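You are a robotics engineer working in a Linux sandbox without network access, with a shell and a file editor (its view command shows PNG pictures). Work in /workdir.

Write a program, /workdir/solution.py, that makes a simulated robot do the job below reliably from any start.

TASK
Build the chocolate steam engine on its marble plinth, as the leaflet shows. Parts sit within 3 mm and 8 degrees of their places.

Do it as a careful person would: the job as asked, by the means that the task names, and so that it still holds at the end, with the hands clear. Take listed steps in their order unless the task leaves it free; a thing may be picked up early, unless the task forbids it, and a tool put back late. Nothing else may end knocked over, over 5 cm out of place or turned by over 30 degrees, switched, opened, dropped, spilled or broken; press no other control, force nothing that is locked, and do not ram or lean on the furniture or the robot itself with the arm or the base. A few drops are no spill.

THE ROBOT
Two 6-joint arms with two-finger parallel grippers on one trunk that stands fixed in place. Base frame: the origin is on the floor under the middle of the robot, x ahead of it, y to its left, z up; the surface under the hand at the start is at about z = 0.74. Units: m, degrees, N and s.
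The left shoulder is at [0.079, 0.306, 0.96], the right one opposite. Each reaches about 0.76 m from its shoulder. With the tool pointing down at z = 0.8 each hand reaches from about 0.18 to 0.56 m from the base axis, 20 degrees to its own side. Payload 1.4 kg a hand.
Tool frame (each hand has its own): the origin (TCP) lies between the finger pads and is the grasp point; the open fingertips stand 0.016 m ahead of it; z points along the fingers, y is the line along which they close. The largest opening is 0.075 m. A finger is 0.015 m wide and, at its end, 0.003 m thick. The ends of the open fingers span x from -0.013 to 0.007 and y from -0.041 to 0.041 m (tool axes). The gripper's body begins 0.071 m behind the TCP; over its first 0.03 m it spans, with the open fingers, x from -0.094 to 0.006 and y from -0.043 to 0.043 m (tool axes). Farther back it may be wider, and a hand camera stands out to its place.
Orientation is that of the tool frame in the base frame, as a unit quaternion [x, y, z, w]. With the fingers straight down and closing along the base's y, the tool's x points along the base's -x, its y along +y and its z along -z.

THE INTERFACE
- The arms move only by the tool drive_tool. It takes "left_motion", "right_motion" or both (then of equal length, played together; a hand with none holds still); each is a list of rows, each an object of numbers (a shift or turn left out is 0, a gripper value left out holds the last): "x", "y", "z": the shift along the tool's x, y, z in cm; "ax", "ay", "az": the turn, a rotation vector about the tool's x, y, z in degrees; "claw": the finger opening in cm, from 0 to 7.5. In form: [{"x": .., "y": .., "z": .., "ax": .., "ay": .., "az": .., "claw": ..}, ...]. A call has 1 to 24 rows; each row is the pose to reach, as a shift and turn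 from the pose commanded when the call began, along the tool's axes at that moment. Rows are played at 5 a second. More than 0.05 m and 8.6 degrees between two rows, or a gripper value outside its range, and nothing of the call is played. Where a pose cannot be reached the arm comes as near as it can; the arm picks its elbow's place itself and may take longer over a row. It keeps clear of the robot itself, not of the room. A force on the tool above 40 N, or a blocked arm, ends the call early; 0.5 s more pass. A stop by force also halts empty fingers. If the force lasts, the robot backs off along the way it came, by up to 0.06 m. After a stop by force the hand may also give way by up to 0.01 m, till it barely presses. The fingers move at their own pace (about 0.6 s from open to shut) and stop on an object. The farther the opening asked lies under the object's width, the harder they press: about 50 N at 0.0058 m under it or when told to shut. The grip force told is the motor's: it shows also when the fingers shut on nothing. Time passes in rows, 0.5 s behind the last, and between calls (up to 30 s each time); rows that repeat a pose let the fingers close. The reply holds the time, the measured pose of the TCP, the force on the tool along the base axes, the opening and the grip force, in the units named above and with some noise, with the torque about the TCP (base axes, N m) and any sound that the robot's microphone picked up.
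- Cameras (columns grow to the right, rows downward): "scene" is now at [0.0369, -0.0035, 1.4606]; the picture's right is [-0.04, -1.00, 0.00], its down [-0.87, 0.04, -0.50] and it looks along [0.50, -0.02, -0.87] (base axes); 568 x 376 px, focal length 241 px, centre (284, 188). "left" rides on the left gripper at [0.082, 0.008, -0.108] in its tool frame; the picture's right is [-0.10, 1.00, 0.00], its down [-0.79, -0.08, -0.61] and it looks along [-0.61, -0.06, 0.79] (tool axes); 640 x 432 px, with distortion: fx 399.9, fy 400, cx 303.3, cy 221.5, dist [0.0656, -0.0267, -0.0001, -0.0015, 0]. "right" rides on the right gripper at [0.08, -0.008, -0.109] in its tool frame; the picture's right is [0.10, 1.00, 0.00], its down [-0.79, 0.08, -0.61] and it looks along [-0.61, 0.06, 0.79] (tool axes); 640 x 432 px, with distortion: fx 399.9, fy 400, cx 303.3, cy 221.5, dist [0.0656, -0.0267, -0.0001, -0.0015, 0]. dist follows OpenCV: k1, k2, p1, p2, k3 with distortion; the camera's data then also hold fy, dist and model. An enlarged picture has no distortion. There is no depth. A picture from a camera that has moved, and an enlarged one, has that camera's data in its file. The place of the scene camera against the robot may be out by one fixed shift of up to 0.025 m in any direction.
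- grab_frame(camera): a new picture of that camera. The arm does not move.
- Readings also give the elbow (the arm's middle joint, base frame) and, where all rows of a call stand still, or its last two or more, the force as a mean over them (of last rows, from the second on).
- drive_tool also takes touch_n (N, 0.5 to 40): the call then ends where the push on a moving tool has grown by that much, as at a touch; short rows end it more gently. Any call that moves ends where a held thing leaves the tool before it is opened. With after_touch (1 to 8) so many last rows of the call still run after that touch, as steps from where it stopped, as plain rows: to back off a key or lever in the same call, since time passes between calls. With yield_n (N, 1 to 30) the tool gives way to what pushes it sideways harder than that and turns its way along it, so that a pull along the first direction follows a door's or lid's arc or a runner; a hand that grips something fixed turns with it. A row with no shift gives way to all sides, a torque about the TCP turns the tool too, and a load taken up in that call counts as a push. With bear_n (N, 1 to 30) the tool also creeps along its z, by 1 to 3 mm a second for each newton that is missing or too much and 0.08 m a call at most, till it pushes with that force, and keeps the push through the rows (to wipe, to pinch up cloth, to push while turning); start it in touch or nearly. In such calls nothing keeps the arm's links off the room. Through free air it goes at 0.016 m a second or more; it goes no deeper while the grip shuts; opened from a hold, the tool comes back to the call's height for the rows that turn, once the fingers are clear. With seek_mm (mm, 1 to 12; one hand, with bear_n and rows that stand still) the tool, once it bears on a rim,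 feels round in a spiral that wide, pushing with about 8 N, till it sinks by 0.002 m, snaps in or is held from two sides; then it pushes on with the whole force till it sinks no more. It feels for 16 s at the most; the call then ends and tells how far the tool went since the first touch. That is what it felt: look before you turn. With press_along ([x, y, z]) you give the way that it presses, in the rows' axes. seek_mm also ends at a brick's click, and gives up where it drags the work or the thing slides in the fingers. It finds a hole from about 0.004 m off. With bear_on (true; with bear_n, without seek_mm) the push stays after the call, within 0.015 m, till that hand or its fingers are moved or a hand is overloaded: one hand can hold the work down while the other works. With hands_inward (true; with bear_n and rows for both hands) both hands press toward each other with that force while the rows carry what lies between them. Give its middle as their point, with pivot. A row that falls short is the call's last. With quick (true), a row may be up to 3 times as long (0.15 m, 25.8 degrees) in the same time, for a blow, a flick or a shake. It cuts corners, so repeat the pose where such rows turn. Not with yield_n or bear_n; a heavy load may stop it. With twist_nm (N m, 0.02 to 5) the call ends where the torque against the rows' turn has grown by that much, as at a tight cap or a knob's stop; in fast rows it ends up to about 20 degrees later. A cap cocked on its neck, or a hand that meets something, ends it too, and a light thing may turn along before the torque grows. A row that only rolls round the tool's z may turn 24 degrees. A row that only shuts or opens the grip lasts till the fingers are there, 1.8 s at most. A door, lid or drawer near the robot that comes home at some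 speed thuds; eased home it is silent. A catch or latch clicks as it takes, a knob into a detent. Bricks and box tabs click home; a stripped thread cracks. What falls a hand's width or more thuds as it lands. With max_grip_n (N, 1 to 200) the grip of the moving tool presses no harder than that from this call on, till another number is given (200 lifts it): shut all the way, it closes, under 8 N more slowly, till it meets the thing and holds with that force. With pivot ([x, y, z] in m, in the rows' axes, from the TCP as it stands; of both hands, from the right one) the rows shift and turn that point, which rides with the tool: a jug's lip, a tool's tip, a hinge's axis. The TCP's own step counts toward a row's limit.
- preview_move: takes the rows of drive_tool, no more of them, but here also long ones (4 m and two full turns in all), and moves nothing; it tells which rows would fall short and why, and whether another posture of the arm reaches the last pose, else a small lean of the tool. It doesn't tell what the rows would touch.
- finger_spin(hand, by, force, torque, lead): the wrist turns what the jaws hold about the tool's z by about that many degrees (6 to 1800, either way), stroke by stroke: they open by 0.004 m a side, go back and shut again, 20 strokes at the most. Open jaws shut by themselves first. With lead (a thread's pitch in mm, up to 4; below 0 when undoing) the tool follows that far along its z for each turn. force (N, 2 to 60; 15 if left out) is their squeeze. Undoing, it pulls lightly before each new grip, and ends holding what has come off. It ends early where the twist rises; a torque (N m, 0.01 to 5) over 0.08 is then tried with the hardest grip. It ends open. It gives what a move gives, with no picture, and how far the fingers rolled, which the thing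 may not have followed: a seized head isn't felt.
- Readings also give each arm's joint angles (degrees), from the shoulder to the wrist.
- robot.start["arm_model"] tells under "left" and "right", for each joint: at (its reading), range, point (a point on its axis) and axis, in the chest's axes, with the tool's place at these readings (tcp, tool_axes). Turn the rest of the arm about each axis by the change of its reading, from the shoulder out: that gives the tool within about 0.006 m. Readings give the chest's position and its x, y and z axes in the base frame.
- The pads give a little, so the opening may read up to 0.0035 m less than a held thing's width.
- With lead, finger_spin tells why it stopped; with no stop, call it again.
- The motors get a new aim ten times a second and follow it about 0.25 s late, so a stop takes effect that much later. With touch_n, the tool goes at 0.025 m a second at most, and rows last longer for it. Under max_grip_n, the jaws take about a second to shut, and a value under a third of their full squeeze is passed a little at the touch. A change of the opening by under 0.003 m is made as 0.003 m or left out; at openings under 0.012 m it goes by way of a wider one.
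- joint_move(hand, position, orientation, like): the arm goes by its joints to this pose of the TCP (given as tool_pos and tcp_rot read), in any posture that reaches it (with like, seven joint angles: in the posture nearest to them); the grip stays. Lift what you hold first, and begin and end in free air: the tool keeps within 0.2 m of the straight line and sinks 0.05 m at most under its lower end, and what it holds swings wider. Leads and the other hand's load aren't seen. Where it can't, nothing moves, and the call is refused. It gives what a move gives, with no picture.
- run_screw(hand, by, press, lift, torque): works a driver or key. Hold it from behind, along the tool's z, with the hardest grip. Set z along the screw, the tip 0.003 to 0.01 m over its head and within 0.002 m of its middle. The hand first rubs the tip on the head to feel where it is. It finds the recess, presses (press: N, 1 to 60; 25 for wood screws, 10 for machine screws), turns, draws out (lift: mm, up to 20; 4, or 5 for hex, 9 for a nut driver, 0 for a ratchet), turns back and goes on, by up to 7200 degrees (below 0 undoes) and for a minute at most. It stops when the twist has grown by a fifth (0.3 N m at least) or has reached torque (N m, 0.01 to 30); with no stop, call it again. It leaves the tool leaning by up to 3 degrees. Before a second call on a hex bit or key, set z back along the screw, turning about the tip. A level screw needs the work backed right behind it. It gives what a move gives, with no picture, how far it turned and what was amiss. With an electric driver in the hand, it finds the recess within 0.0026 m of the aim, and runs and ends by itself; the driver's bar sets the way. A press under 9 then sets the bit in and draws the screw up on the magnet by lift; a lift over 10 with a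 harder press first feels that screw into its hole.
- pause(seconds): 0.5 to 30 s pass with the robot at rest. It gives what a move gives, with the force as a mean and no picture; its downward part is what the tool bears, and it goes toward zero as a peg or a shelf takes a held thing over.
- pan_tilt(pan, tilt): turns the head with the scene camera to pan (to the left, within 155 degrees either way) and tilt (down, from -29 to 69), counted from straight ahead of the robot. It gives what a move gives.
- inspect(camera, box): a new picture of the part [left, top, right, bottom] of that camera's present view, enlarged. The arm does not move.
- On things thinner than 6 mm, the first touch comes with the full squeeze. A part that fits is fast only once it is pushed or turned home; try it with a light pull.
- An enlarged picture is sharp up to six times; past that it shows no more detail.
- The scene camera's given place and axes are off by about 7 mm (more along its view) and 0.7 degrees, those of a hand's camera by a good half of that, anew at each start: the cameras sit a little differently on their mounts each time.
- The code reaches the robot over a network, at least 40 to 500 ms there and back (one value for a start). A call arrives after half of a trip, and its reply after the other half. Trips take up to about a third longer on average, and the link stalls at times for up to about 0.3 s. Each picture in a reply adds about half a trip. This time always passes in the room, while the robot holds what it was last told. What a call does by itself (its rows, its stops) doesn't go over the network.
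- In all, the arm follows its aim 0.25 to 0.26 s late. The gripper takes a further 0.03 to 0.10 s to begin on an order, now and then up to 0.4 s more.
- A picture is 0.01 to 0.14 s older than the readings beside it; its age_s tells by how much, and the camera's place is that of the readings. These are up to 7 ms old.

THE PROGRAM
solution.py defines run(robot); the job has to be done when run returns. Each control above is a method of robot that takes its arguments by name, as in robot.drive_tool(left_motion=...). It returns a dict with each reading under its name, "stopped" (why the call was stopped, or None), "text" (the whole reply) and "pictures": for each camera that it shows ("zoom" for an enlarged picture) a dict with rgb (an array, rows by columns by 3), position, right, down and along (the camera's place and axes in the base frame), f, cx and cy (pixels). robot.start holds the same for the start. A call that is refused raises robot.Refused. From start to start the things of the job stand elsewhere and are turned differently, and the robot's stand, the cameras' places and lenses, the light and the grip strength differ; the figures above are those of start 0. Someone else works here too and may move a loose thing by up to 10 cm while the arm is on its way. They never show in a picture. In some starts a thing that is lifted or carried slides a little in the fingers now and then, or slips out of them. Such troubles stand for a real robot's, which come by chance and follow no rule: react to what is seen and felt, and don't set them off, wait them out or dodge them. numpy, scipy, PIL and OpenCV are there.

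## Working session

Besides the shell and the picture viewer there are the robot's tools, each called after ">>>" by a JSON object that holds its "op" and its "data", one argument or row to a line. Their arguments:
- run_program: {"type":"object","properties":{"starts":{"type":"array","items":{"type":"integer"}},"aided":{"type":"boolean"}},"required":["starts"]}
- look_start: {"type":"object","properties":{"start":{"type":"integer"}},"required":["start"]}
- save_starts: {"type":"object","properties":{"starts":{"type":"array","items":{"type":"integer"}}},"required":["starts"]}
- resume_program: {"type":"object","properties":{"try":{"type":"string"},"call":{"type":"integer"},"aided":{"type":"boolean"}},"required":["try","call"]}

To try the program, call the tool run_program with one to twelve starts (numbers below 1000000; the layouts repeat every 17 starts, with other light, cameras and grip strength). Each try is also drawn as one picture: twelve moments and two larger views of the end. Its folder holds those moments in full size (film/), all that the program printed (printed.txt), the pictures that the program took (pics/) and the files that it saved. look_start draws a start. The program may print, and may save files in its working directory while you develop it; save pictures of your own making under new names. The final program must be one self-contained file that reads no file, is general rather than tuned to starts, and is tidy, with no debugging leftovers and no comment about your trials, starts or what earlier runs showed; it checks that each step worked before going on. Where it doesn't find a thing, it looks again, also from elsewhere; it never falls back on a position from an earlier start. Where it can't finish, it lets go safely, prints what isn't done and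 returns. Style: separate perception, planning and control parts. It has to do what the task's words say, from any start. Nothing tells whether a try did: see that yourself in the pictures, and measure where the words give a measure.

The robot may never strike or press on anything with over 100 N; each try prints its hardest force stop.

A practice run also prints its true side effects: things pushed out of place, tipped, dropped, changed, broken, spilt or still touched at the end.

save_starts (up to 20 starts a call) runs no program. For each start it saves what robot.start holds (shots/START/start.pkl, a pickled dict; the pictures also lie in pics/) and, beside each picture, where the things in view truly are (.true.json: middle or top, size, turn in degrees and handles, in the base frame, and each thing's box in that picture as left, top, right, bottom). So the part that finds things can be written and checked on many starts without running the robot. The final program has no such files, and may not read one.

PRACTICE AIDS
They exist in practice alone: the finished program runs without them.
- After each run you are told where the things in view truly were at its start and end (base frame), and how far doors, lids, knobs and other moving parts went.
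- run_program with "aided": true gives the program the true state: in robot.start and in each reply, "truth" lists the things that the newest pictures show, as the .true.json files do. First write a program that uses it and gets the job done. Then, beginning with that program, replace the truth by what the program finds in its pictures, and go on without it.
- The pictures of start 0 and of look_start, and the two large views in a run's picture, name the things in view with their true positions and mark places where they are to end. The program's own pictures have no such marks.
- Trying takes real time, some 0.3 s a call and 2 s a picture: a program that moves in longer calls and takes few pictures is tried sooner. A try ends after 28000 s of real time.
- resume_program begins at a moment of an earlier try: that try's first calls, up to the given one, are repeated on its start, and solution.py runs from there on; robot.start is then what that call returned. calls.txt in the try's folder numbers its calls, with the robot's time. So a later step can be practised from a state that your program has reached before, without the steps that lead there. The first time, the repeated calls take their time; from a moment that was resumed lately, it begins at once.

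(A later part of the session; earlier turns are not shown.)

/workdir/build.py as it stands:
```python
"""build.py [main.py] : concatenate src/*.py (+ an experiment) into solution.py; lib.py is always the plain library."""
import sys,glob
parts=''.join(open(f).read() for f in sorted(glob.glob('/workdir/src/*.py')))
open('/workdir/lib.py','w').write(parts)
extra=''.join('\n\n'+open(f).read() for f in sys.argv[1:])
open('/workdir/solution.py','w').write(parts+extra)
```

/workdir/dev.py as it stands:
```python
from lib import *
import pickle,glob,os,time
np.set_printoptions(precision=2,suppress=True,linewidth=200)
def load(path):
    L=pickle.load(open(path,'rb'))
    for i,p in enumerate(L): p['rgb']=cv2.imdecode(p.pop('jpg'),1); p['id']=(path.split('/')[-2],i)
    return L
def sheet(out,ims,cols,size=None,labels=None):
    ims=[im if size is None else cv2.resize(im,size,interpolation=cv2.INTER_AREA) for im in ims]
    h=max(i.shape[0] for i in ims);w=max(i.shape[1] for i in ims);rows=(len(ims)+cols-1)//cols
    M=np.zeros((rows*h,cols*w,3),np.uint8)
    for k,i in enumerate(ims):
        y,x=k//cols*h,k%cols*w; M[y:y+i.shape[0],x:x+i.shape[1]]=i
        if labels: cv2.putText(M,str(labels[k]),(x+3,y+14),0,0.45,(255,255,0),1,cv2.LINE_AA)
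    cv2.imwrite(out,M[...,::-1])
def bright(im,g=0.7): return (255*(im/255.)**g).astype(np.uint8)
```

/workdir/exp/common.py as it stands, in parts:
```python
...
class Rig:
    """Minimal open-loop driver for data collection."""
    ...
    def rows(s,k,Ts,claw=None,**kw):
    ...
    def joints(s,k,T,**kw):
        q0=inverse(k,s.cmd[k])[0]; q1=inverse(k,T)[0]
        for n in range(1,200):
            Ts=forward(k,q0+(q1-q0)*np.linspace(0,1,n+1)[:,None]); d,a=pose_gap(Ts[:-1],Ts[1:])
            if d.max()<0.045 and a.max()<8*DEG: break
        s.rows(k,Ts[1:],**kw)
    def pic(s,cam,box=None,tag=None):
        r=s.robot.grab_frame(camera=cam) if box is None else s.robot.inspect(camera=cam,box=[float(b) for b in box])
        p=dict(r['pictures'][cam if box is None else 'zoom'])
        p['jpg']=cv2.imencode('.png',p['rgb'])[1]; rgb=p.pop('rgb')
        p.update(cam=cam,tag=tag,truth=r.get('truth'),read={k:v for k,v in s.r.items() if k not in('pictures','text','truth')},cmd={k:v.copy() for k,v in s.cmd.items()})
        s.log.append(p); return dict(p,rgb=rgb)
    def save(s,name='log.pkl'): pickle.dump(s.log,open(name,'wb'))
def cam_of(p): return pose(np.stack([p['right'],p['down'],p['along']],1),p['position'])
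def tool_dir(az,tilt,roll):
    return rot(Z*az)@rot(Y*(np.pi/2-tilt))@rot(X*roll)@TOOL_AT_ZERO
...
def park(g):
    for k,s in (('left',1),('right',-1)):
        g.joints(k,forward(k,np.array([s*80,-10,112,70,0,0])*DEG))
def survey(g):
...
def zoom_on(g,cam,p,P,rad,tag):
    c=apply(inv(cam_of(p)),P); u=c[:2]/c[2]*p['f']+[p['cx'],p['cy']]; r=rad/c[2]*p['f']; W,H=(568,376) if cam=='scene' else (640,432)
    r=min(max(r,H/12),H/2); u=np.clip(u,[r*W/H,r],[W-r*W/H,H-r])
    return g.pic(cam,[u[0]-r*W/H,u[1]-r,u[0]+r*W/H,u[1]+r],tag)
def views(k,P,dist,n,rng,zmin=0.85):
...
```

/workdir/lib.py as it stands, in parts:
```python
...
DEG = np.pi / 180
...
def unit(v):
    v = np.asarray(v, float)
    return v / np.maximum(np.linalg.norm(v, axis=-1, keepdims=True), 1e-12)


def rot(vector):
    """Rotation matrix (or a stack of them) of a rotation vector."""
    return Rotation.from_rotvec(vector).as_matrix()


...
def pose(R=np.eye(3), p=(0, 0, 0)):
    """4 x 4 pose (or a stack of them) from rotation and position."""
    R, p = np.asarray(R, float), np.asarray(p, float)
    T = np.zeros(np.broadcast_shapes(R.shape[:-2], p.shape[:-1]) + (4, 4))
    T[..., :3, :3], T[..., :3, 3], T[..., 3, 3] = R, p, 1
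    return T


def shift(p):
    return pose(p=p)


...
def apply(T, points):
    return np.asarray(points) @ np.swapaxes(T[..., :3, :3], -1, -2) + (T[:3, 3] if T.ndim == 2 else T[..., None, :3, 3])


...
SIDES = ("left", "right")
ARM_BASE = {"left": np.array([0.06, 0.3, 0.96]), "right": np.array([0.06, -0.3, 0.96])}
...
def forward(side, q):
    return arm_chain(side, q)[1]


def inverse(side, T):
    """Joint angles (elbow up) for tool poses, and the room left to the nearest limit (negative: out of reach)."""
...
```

View /workdir/tmp/a.png

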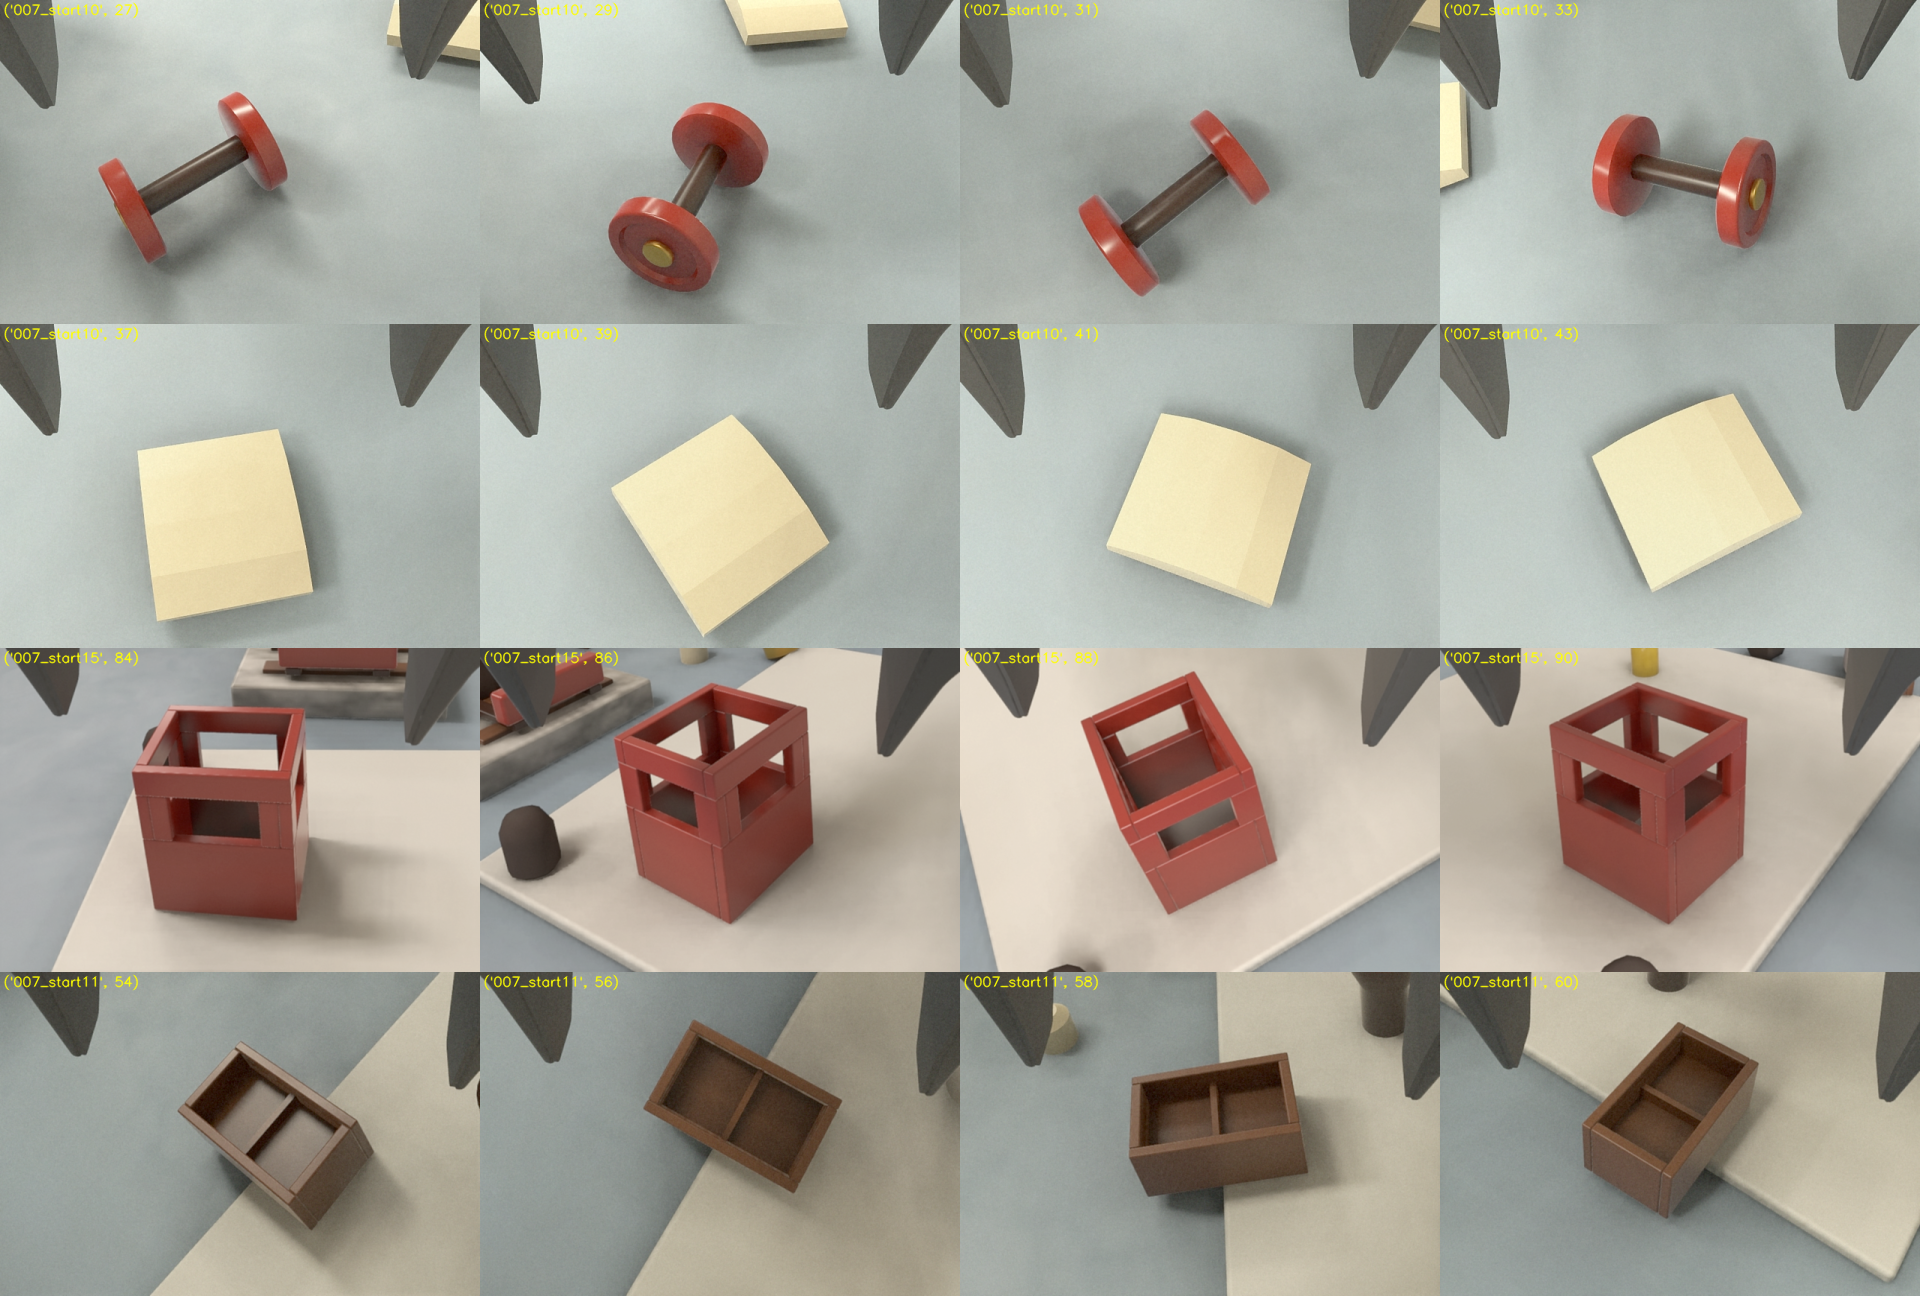

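View /workdir/tmp/b.png

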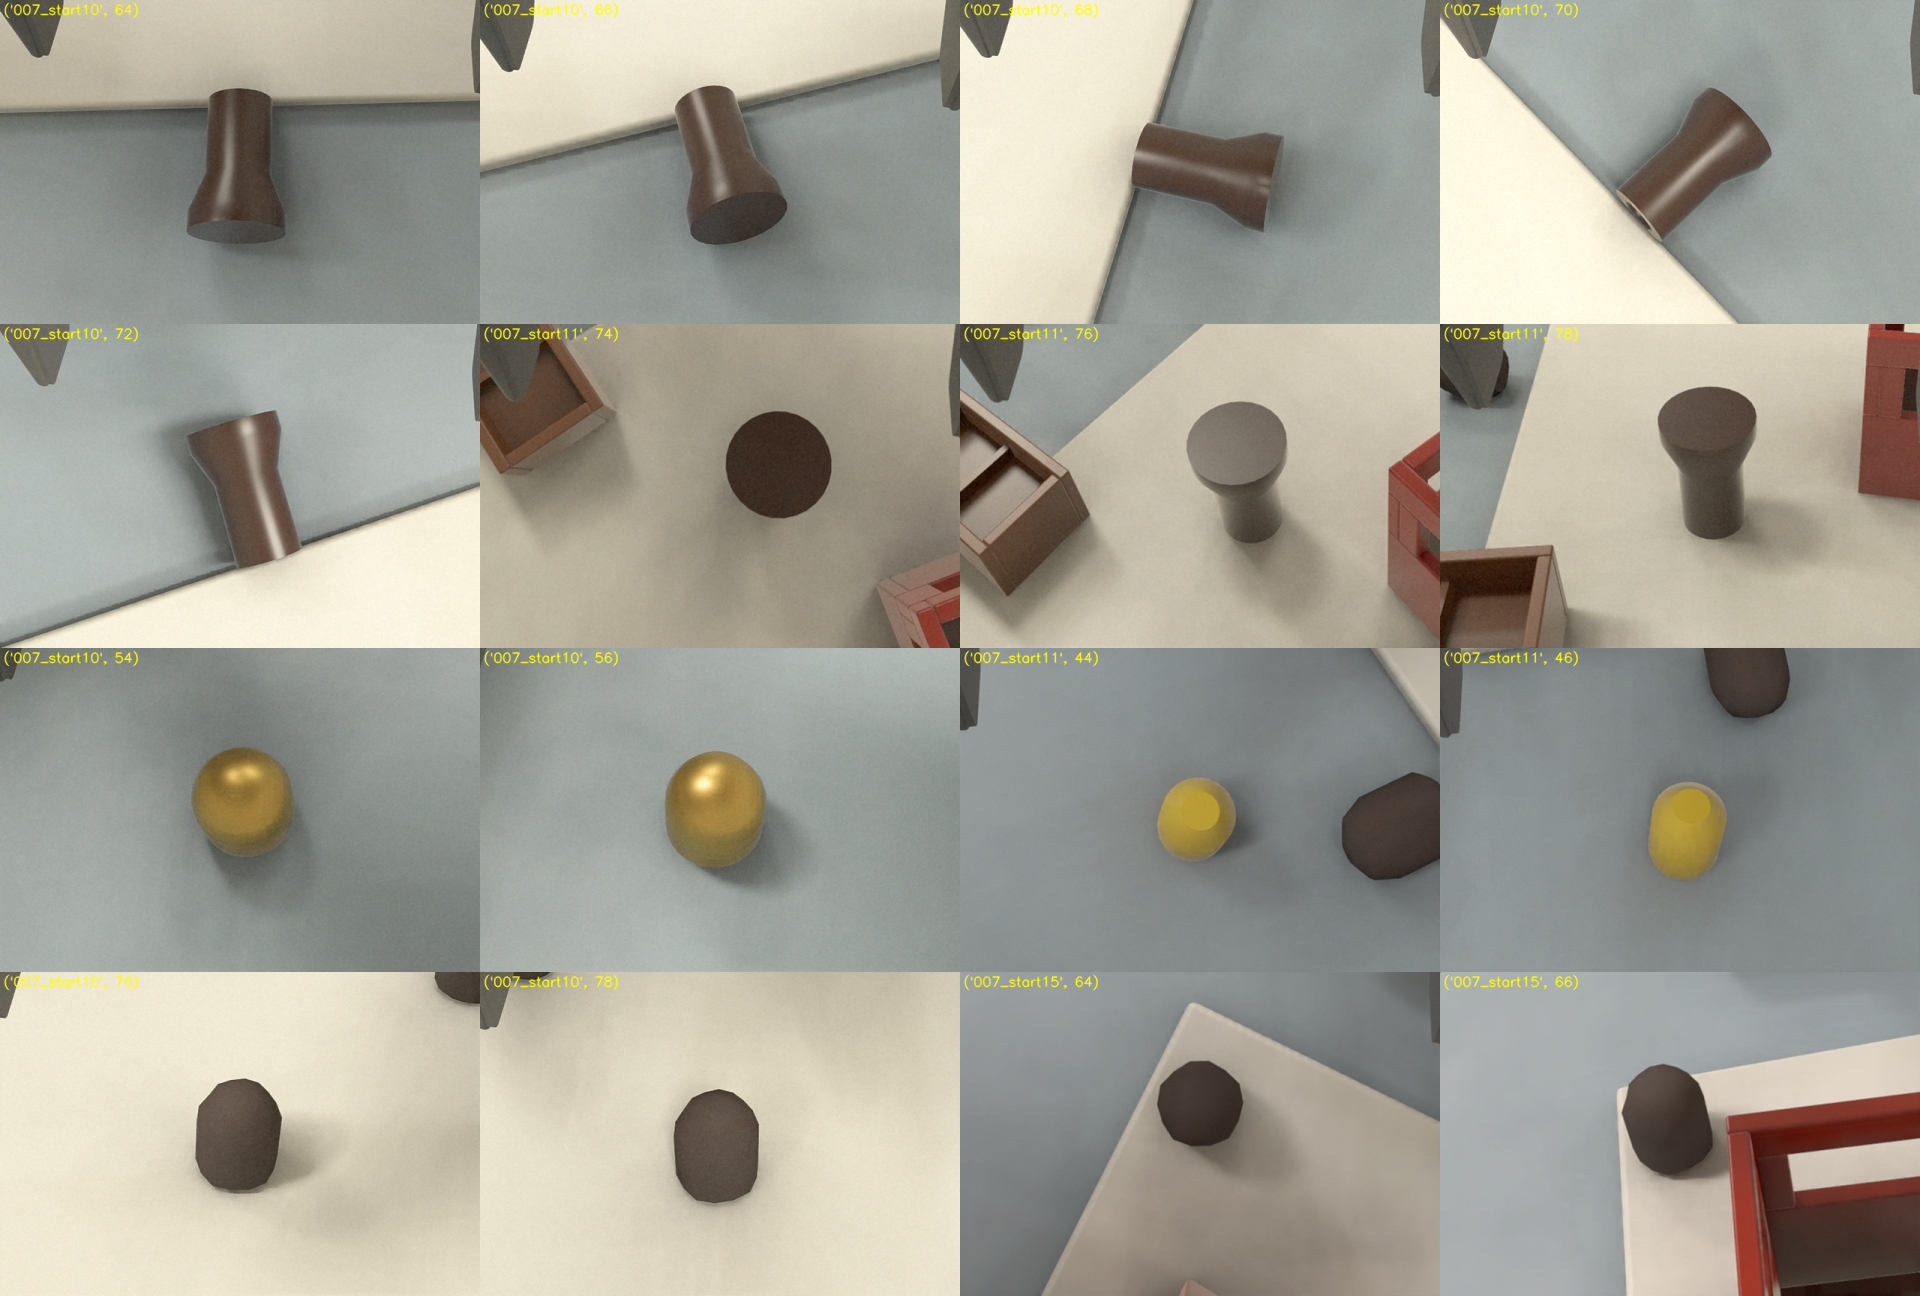

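```bash
cd /workdir; cat > exp/e3.py <<'E'
def run(robot):
    g=Rig(robot); rng=np.random.default_rng(0)
    truth=list(robot.start['truth'])
    for k in SIDES: g.pic(k,tag='fingers')
    park(g); p,t2=survey(g); truth=list({(t['name'],tuple(t['centre'])):t for t in truth+t2}.values()); print(len(truth))
    for t in truth:
        if 'board' not in t['name']: zoom_on(g,'scene',p,np.array(t['centre']),max(t['size'])*.55+.035,('scene',t))
    for k in SIDES:
        s=1 if k=='left' else -1
        # gripper seen by the scene camera
        W=np.array([0.33,0.03*s,1.08]); C=cam_of(p); look=unit(W-C[:3,3])
        zt=unit(np.cross(look,np.cross([0.6,-0.8*s,0.0],look)))
        for claw,rolls in ((.075,(-110,-90,-45,0,45,90,110)),(0,(-90,0,90))):
          for roll in rolls:
            xt=rot(zt*roll*DEG)@look; T=pose(np.stack([xt,np.cross(zt,xt),zt],1)); T[:3,3]=W+zt*.09+xt*.044
            if inverse(k,T)[1]<2*DEG: print('no',k,roll); continue
            g.joints(k,T,claw=claw); g.r=robot.pause(seconds=1)
            zoom_on(g,'scene',p,apply(T,[-.01,0,-.08]),0.125,('grip',k,roll,claw)); zoom_on(g,'scene',p,apply(T,[-.01,0,-.025]),0.055,('gripz',k,roll,claw))
        g.joints(k,pose(tool_dir(0,0.2,0),[0.3,0.3*s,0.95]))
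        for claw in (0,.02,.05,.075):
            g.rows(k,[g.cmd[k]]*3,claw=claw); g.r=robot.pause(seconds=1); g.pic(k,tag=('claw',claw)); g.pic(k,[150,90,470,306],tag=('clawz',claw))
        for t in truth:
            P=np.array(t['centre']); r=np.linalg.norm((P-ARM_BASE[k])[:2])
            if r>0.5 or not any(n in t['name'] for n in ('boiler','footplate','sand','chocolate cab')): continue
            big=max(t['size'])>.15
            for T in views(k,P,0.26 if big else 0.23,6,rng):
                g.joints(k,T); g.r=robot.pause(seconds=0.5)
                f=g.pic(k,tag=('full',t))
                zoom_on(g,k,f,P,max(t['size'])*(.3 if big else .55)+.024,('zoom',t))
        g.joints(k,shift([0,0,0.05])@g.cmd[k])
        g.joints(k,forward(k,np.array([80*s,-10,112,70,0,0])*DEG))
    g.save()
E
python3 build.py exp/common.py exp/e3.py
```

```text
(no output)
```

>>> {"op": "run_program", "data": {
  "starts": [13,6,2],
  "aided": true
}}

```text
start 13: the program ran to its end; ended at 203 s after 224 calls; force stops 0; side effects: none; picture: runs/008_start13/film.png
truly, at the start (base frame, m): marble track plinth middle [0.382, 0.053, 0.774], turned -4.0 degrees; chocolate wheelset middle [0.362, 0.506, 0.757], turned 59.0 degrees; chocolate wheelset middle [0.521, 0.217, 0.76], turned -29.0 degrees; chocolate wheelset middle [0.721, 0.374, 0.757], turned -65.0 degrees; chocolate footplate middle [0.295, 0.272, 0.749], turned 80.0 degrees; chocolate boiler middle [0.536, 0.395, 0.774], turned -21.0 degrees; chocolate funnel middle [0.509, -0.272, 0.764], turned 129.0 degrees; steam dome middle [0.646, 0.047, 0.751], turned -159.0 degrees; sand dome middle [0.493, -0.38, 0.754], turned -51.0 degrees; chocolate lamp middle [0.473, -0.165, 0.756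], turned -4.0 degrees; chocolate cab middle [0.398, -0.323, 0.774], turned -44.0 degrees; cab roof middle [0.61, 0.133, 0.749], turned -71.0 degrees; coal bunker middle [0.65, -0.415, 0.755], turned -31.0 degrees; coal truffle middle [0.428, -0.374, 0.758], turned 143.0 degrees; coal truffle middle [0.72, -0.191, 0.752], turned -31.0 degrees; parts board middle [0.53, 0.345, 0.745], turned -90.0 degrees
truly, at the end (base frame, m): marble track plinth middle [0.382, 0.053, 0.774], turned -4.0 degrees; chocolate wheelset middle [0.521, 0.217, 0.76], turned -29.0 degrees; chocolate wheelset middle [0.721, 0.374, 0.757], turned -65.0 degrees; chocolate footplate middle [0.295, 0.272, 0.749], turned 80.0 degrees; chocolate boiler middle [0.536, 0.395, 0.774], turned -21.0 degrees; chocolate funnel middle [0.509, -0.272, 0.764], turned 129.0 degrees; steam dome middle [0.646, 0.047, 0.751], turned -159.0 degrees; sand dome middle [0.493, -0.38, 0.754], turned -51.0 degrees; chocolate lamp middle [0.473, -0.165, 0.756], turned -4.0 degrees; chocolate cab middle [0.398, -0.323, 0.774], turned -44.0 degrees; cab roof middle [0.61, 0.133, 0.749], turned -71.0 degrees; coal bunker middle [0.65, -0.415, 0.755], turned -31.0 degrees; coal truffle middle [0.428, -0.374, 0.758], turned 143.0 degrees; coal truffle middle [0.72, -0.191, 0.752], turned -31.0 degrees; parts board middle [0.53, 0.345, 0.745], turned -90.0 degrees
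16
no left 90
no left 110
no left 90
!! None ["left hand out of reach, approached as far as the arm can: row 10 (row 10: the arm would meet the robot's body; short by 0.005 m and 5.0 degrees)"]
!! None ["left hand out of reach, approached as far as the arm can: row 1 (row 1: the arm would meet the robot's body; short by 0.008 m and 8.0 degrees)"]
!! None ["left hand out of reach, approached as far as the arm can: row 1 (row 1: the arm would meet the robot's body; short by 0.012 m and 6.0 degrees)"]
!! None ["left hand out of reach, approached as far as the arm can: row 9 (row 9: the arm would meet the robot's body; short by 0.001 m and 3.0 degrees)"]
!! None ['left hand out of reach, approached as far as the arm can: row 6 (row 6: joint 6 at its end (1 is at the shoulder); short by 0.012 m and 8.0 degrees)']
!! None ["left hand out of reach, approached as far as the arm can: row 6 (row 6: the arm would meet the robot's body; short by 0.005 m and 5.0 degrees)"]
!! None ["left hand out of reach, approached as far as the arm can: row 7 (row 7: the arm would meet the robot's body; short by 0.003 m and 7.0 degrees)"]
!! None ["left hand out of reach, approached as far as the arm can: row 1 (row 1: the arm would meet the robot's body; short by 0.005 m and 6.0 degrees)"]
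!! None ["left hand out of reach, approached as far as the arm can: row 1 (row 1: the arm would meet the robot's body; short by 0.013 m and 6.0 degrees)"]
!! None ["left hand out of reach, approached as far as the arm can: row 1 (row 1: the arm would meet the robot's body; short by 0.01 m and 7.0 degrees)"]
!! None ['left hand out of reach, approached as far as the arm can: row 7 (row 7: joint 6 at its end (1 is at the shoulder); short by 0.013 m and 4.0 degrees)']
no right -110
no right -90
no right -90
!! None ['right hand out of reach, approached as far as the arm can: row 2 (row 2: joint 4 at its end (1 is at the shoulder); short by 0.016 m and 0.0 degrees)']

start 6: the program ran to its end; ended at 182 s after 175 calls; force stops 0; side effects: none; picture: runs/008_start6/film.png
truly, at the start (base frame, m): marble track plinth middle [0.472, 0.061, 0.774], turned -6.0 degrees; chocolate wheelset middle [0.294, 0.486, 0.757], turned -156.0 degrees; chocolate wheelset middle [0.483, 0.19, 0.76], turned -170.0 degrees; chocolate wheelset middle [0.355, 0.205, 0.757], turned 105.0 degrees; chocolate footplate middle [0.53, 0.349, 0.755], turned -90.0 degrees; chocolate boiler middle [0.388, 0.337, 0.772], turned 110.0 degrees; chocolate funnel middle [0.623, -0.223, 0.764], turned -159.0 degrees; steam dome middle [0.427, -0.407, 0.751], turned 54.0 degrees; sand dome middle [0.448, -0.354, 0.749], turned -169.0 degrees; chocolate lamp middle [0.415, -0.209, 0.756], turned 80.0 degrees; chocolate cab middle [0.549, -0.047, 0.773], turned -76.0 degrees; cab roof middle [0.717, 0.47, 0.749], turned -118.0 degrees; coal bunker middle [0.491, -0.258, 0.758], turned -164.0 degrees; coal truffle middle [0.521, -0.125, 0.758], turned -60.0 degrees; parts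 board middle [0.539, -0.193, 0.743], turned -85.0 degrees; parts board middle [0.53, 0.345, 0.745], turned -90.0 degrees
truly, at the end (base frame, m): marble track plinth middle [0.472, 0.061, 0.774], turned -6.0 degrees; chocolate wheelset middle [0.294, 0.486, 0.757], turned -156.0 degrees; chocolate wheelset middle [0.483, 0.19, 0.76], turned -170.0 degrees; chocolate wheelset middle [0.355, 0.205, 0.757], turned 105.0 degrees; chocolate footplate middle [0.53, 0.349, 0.755], turned -90.0 degrees; chocolate boiler middle [0.388, 0.337, 0.772], turned 110.0 degrees; chocolate funnel middle [0.623, -0.223, 0.764], turned -159.0 degrees; steam dome middle [0.427, -0.407, 0.751], turned 54.0 degrees; sand dome middle [0.448, -0.354, 0.749], turned -169.0 degrees; chocolate lamp middle [0.415, -0.209, 0.756], turned 80.0 degrees; chocolate cab middle [0.549, -0.047, 0.773], turned -76.0 degrees; cab roof middle [0.717, 0.47, 0.749], turned -118.0 degrees; coal bunker middle [0.491, -0.258, 0.758], turned -164.0 degrees; coal truffle middle [0.521, -0.125, 0.758], turned -60.0 degrees; coal truffle middle [0.535, -0.376, 0.752], turned -14.0 degrees
17
no left 90
no left 110
no left 90
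!! None ['left hand out of reach, approached as far as the arm can: row 2 (row 2: joint 4 at its end (1 is at the shoulder); short by 0.015 m and 0.0 degrees)']
no right -110
no right -90
no right -90

start 2: the program ran to its end; ended at 252 s after 199 calls; force stops 0; side effects: none; picture: runs/008_start2/film.png
truly, at the start (base frame, m): marble track plinth middle [0.478, 0.095, 0.774], turned 92.0 degrees; chocolate wheelset middle [0.498, 0.376, 0.763], turned 31.0 degrees; chocolate wheelset middle [0.596, 0.446, 0.763], turned -179.0 degrees; chocolate wheelset middle [0.345, 0.466, 0.757], turned 163.0 degrees; chocolate footplate middle [0.76, 0.412, 0.754], turned -171.0 degrees; chocolate boiler middle [0.387, 0.284, 0.768], turned 93.0 degrees; chocolate funnel middle [0.531, -0.181, 0.764], turned -173.0 degrees; steam dome middle [0.535, -0.42, 0.751], turned -57.0 degrees; sand dome middle [0.493, -0.07, 0.754], turned 54.0 degrees; chocolate lamp middle [0.515, -0.328, 0.756], turned -120.0 degrees; chocolate cab middle [0.46, -0.153, 0.771], turned 115.0 degrees; cab roof middle [0.638, 0.517, 0.755], turned -94.0 degrees; coal bunker middle [0.753, -0.148, 0.756], turned -117.0 degrees; coal truffle middle [0.769, -0.295, 0.752], turned 161.0 degrees; coal truffle middle [0.646, -0.349, 0.749], turned 176.0 degrees; parts board middle [0.603, 0.398, 0.745], turned -90.0 degrees
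truly, at the end (base frame, m): marble track plinth middle [0.478, 0.095, 0.774], turned 92.0 degrees; chocolate wheelset middle [0.498, 0.376, 0.763], turned 31.0 degrees; chocolate wheelset middle [0.596, 0.446, 0.763], turned -179.0 degrees; chocolate wheelset middle [0.345, 0.466, 0.757], turned 163.0 degrees; chocolate footplate middle [0.76, 0.412, 0.754], turned -171.0 degrees; chocolate boiler middle [0.387, 0.284, 0.768], turned 93.0 degrees; chocolate funnel middle [0.531, -0.181, 0.764], turned -173.0 degrees; steam dome middle [0.535, -0.42, 0.751], turned -57.0 degrees; chocolate cab middle [0.46, -0.153, 0.771], turned 115.0 degrees; cab roof middle [0.638, 0.517, 0.755], turned -94.0 degrees; coal bunker middle [0.753, -0.148, 0.756], turned -117.0 degrees; coal truffle middle [0.646, -0.349, 0.749], turned 176.0 degrees
16
no left 90
no left 110
no left 90
no right -110
no right -90
no right -90
```

```bash
cd /workdir; python3 - <<'E'
from dev import *
L=load(f'runs/008_start2/log.pkl')
S=[p for p in L if isinstance(p['tag'],tuple) and p['tag'][0]=='grip']
print([(p['id'][1],p['tag'][1:]) for p in S])
S=[p for p in S if p['tag'][1:] in [('left',-90,.075),('left',-45,.075),('left',0,.075),('left',45,.075),('left',-90,0),('left',0,0),('right',90,.075),('right',0,.075),('right',110,.075)]]
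sheet('tmp/a.png',[bright(p['rgb'],.55) for p in S],3,None,[(p['id'][1],p['tag'][1:]) for p in S])
L=sum((load(f'runs/008_start{s}/log.pkl') for s in (2,6,13)),[])
def sel(n,k=4): return [p for p in L if isinstance(p['tag'],tuple) and p['tag'][0]=='zoom' and n in p['tag'][1]['name']]
print([len(sel(n)) for n in ('boiler','footplate','sand','cab')])
S=sel('boiler')[0:12:2]+sel('footplate')[:3]+sel('sand')[0:18:3]+sel('cab')[0:12][:5]
sheet('tmp/b.png',[bright(p['rgb'][::-1,::-1]) for p in S],4,(480,324),[p['id'] for p in S])
E
```

```text
[(26, ('left', -110, 0.075)), (28, ('left', -90, 0.075)), (30, ('left', -45, 0.075)), (32, ('left', 0, 0.075)), (34, ('left', 45, 0.075)), (36, ('left', -90, 0)), (38, ('left', 0, 0)), (60, ('right', -45, 0.075)), (62, ('right', 0, 0.075)), (64, ('right', 45, 0.075)), (66, ('right', 90, 0.075)), (68, ('right', 110, 0.075)), (70, ('right', 0, 0)), (72, ('right', 90, 0))]
[18, 12, 12, 12]
```

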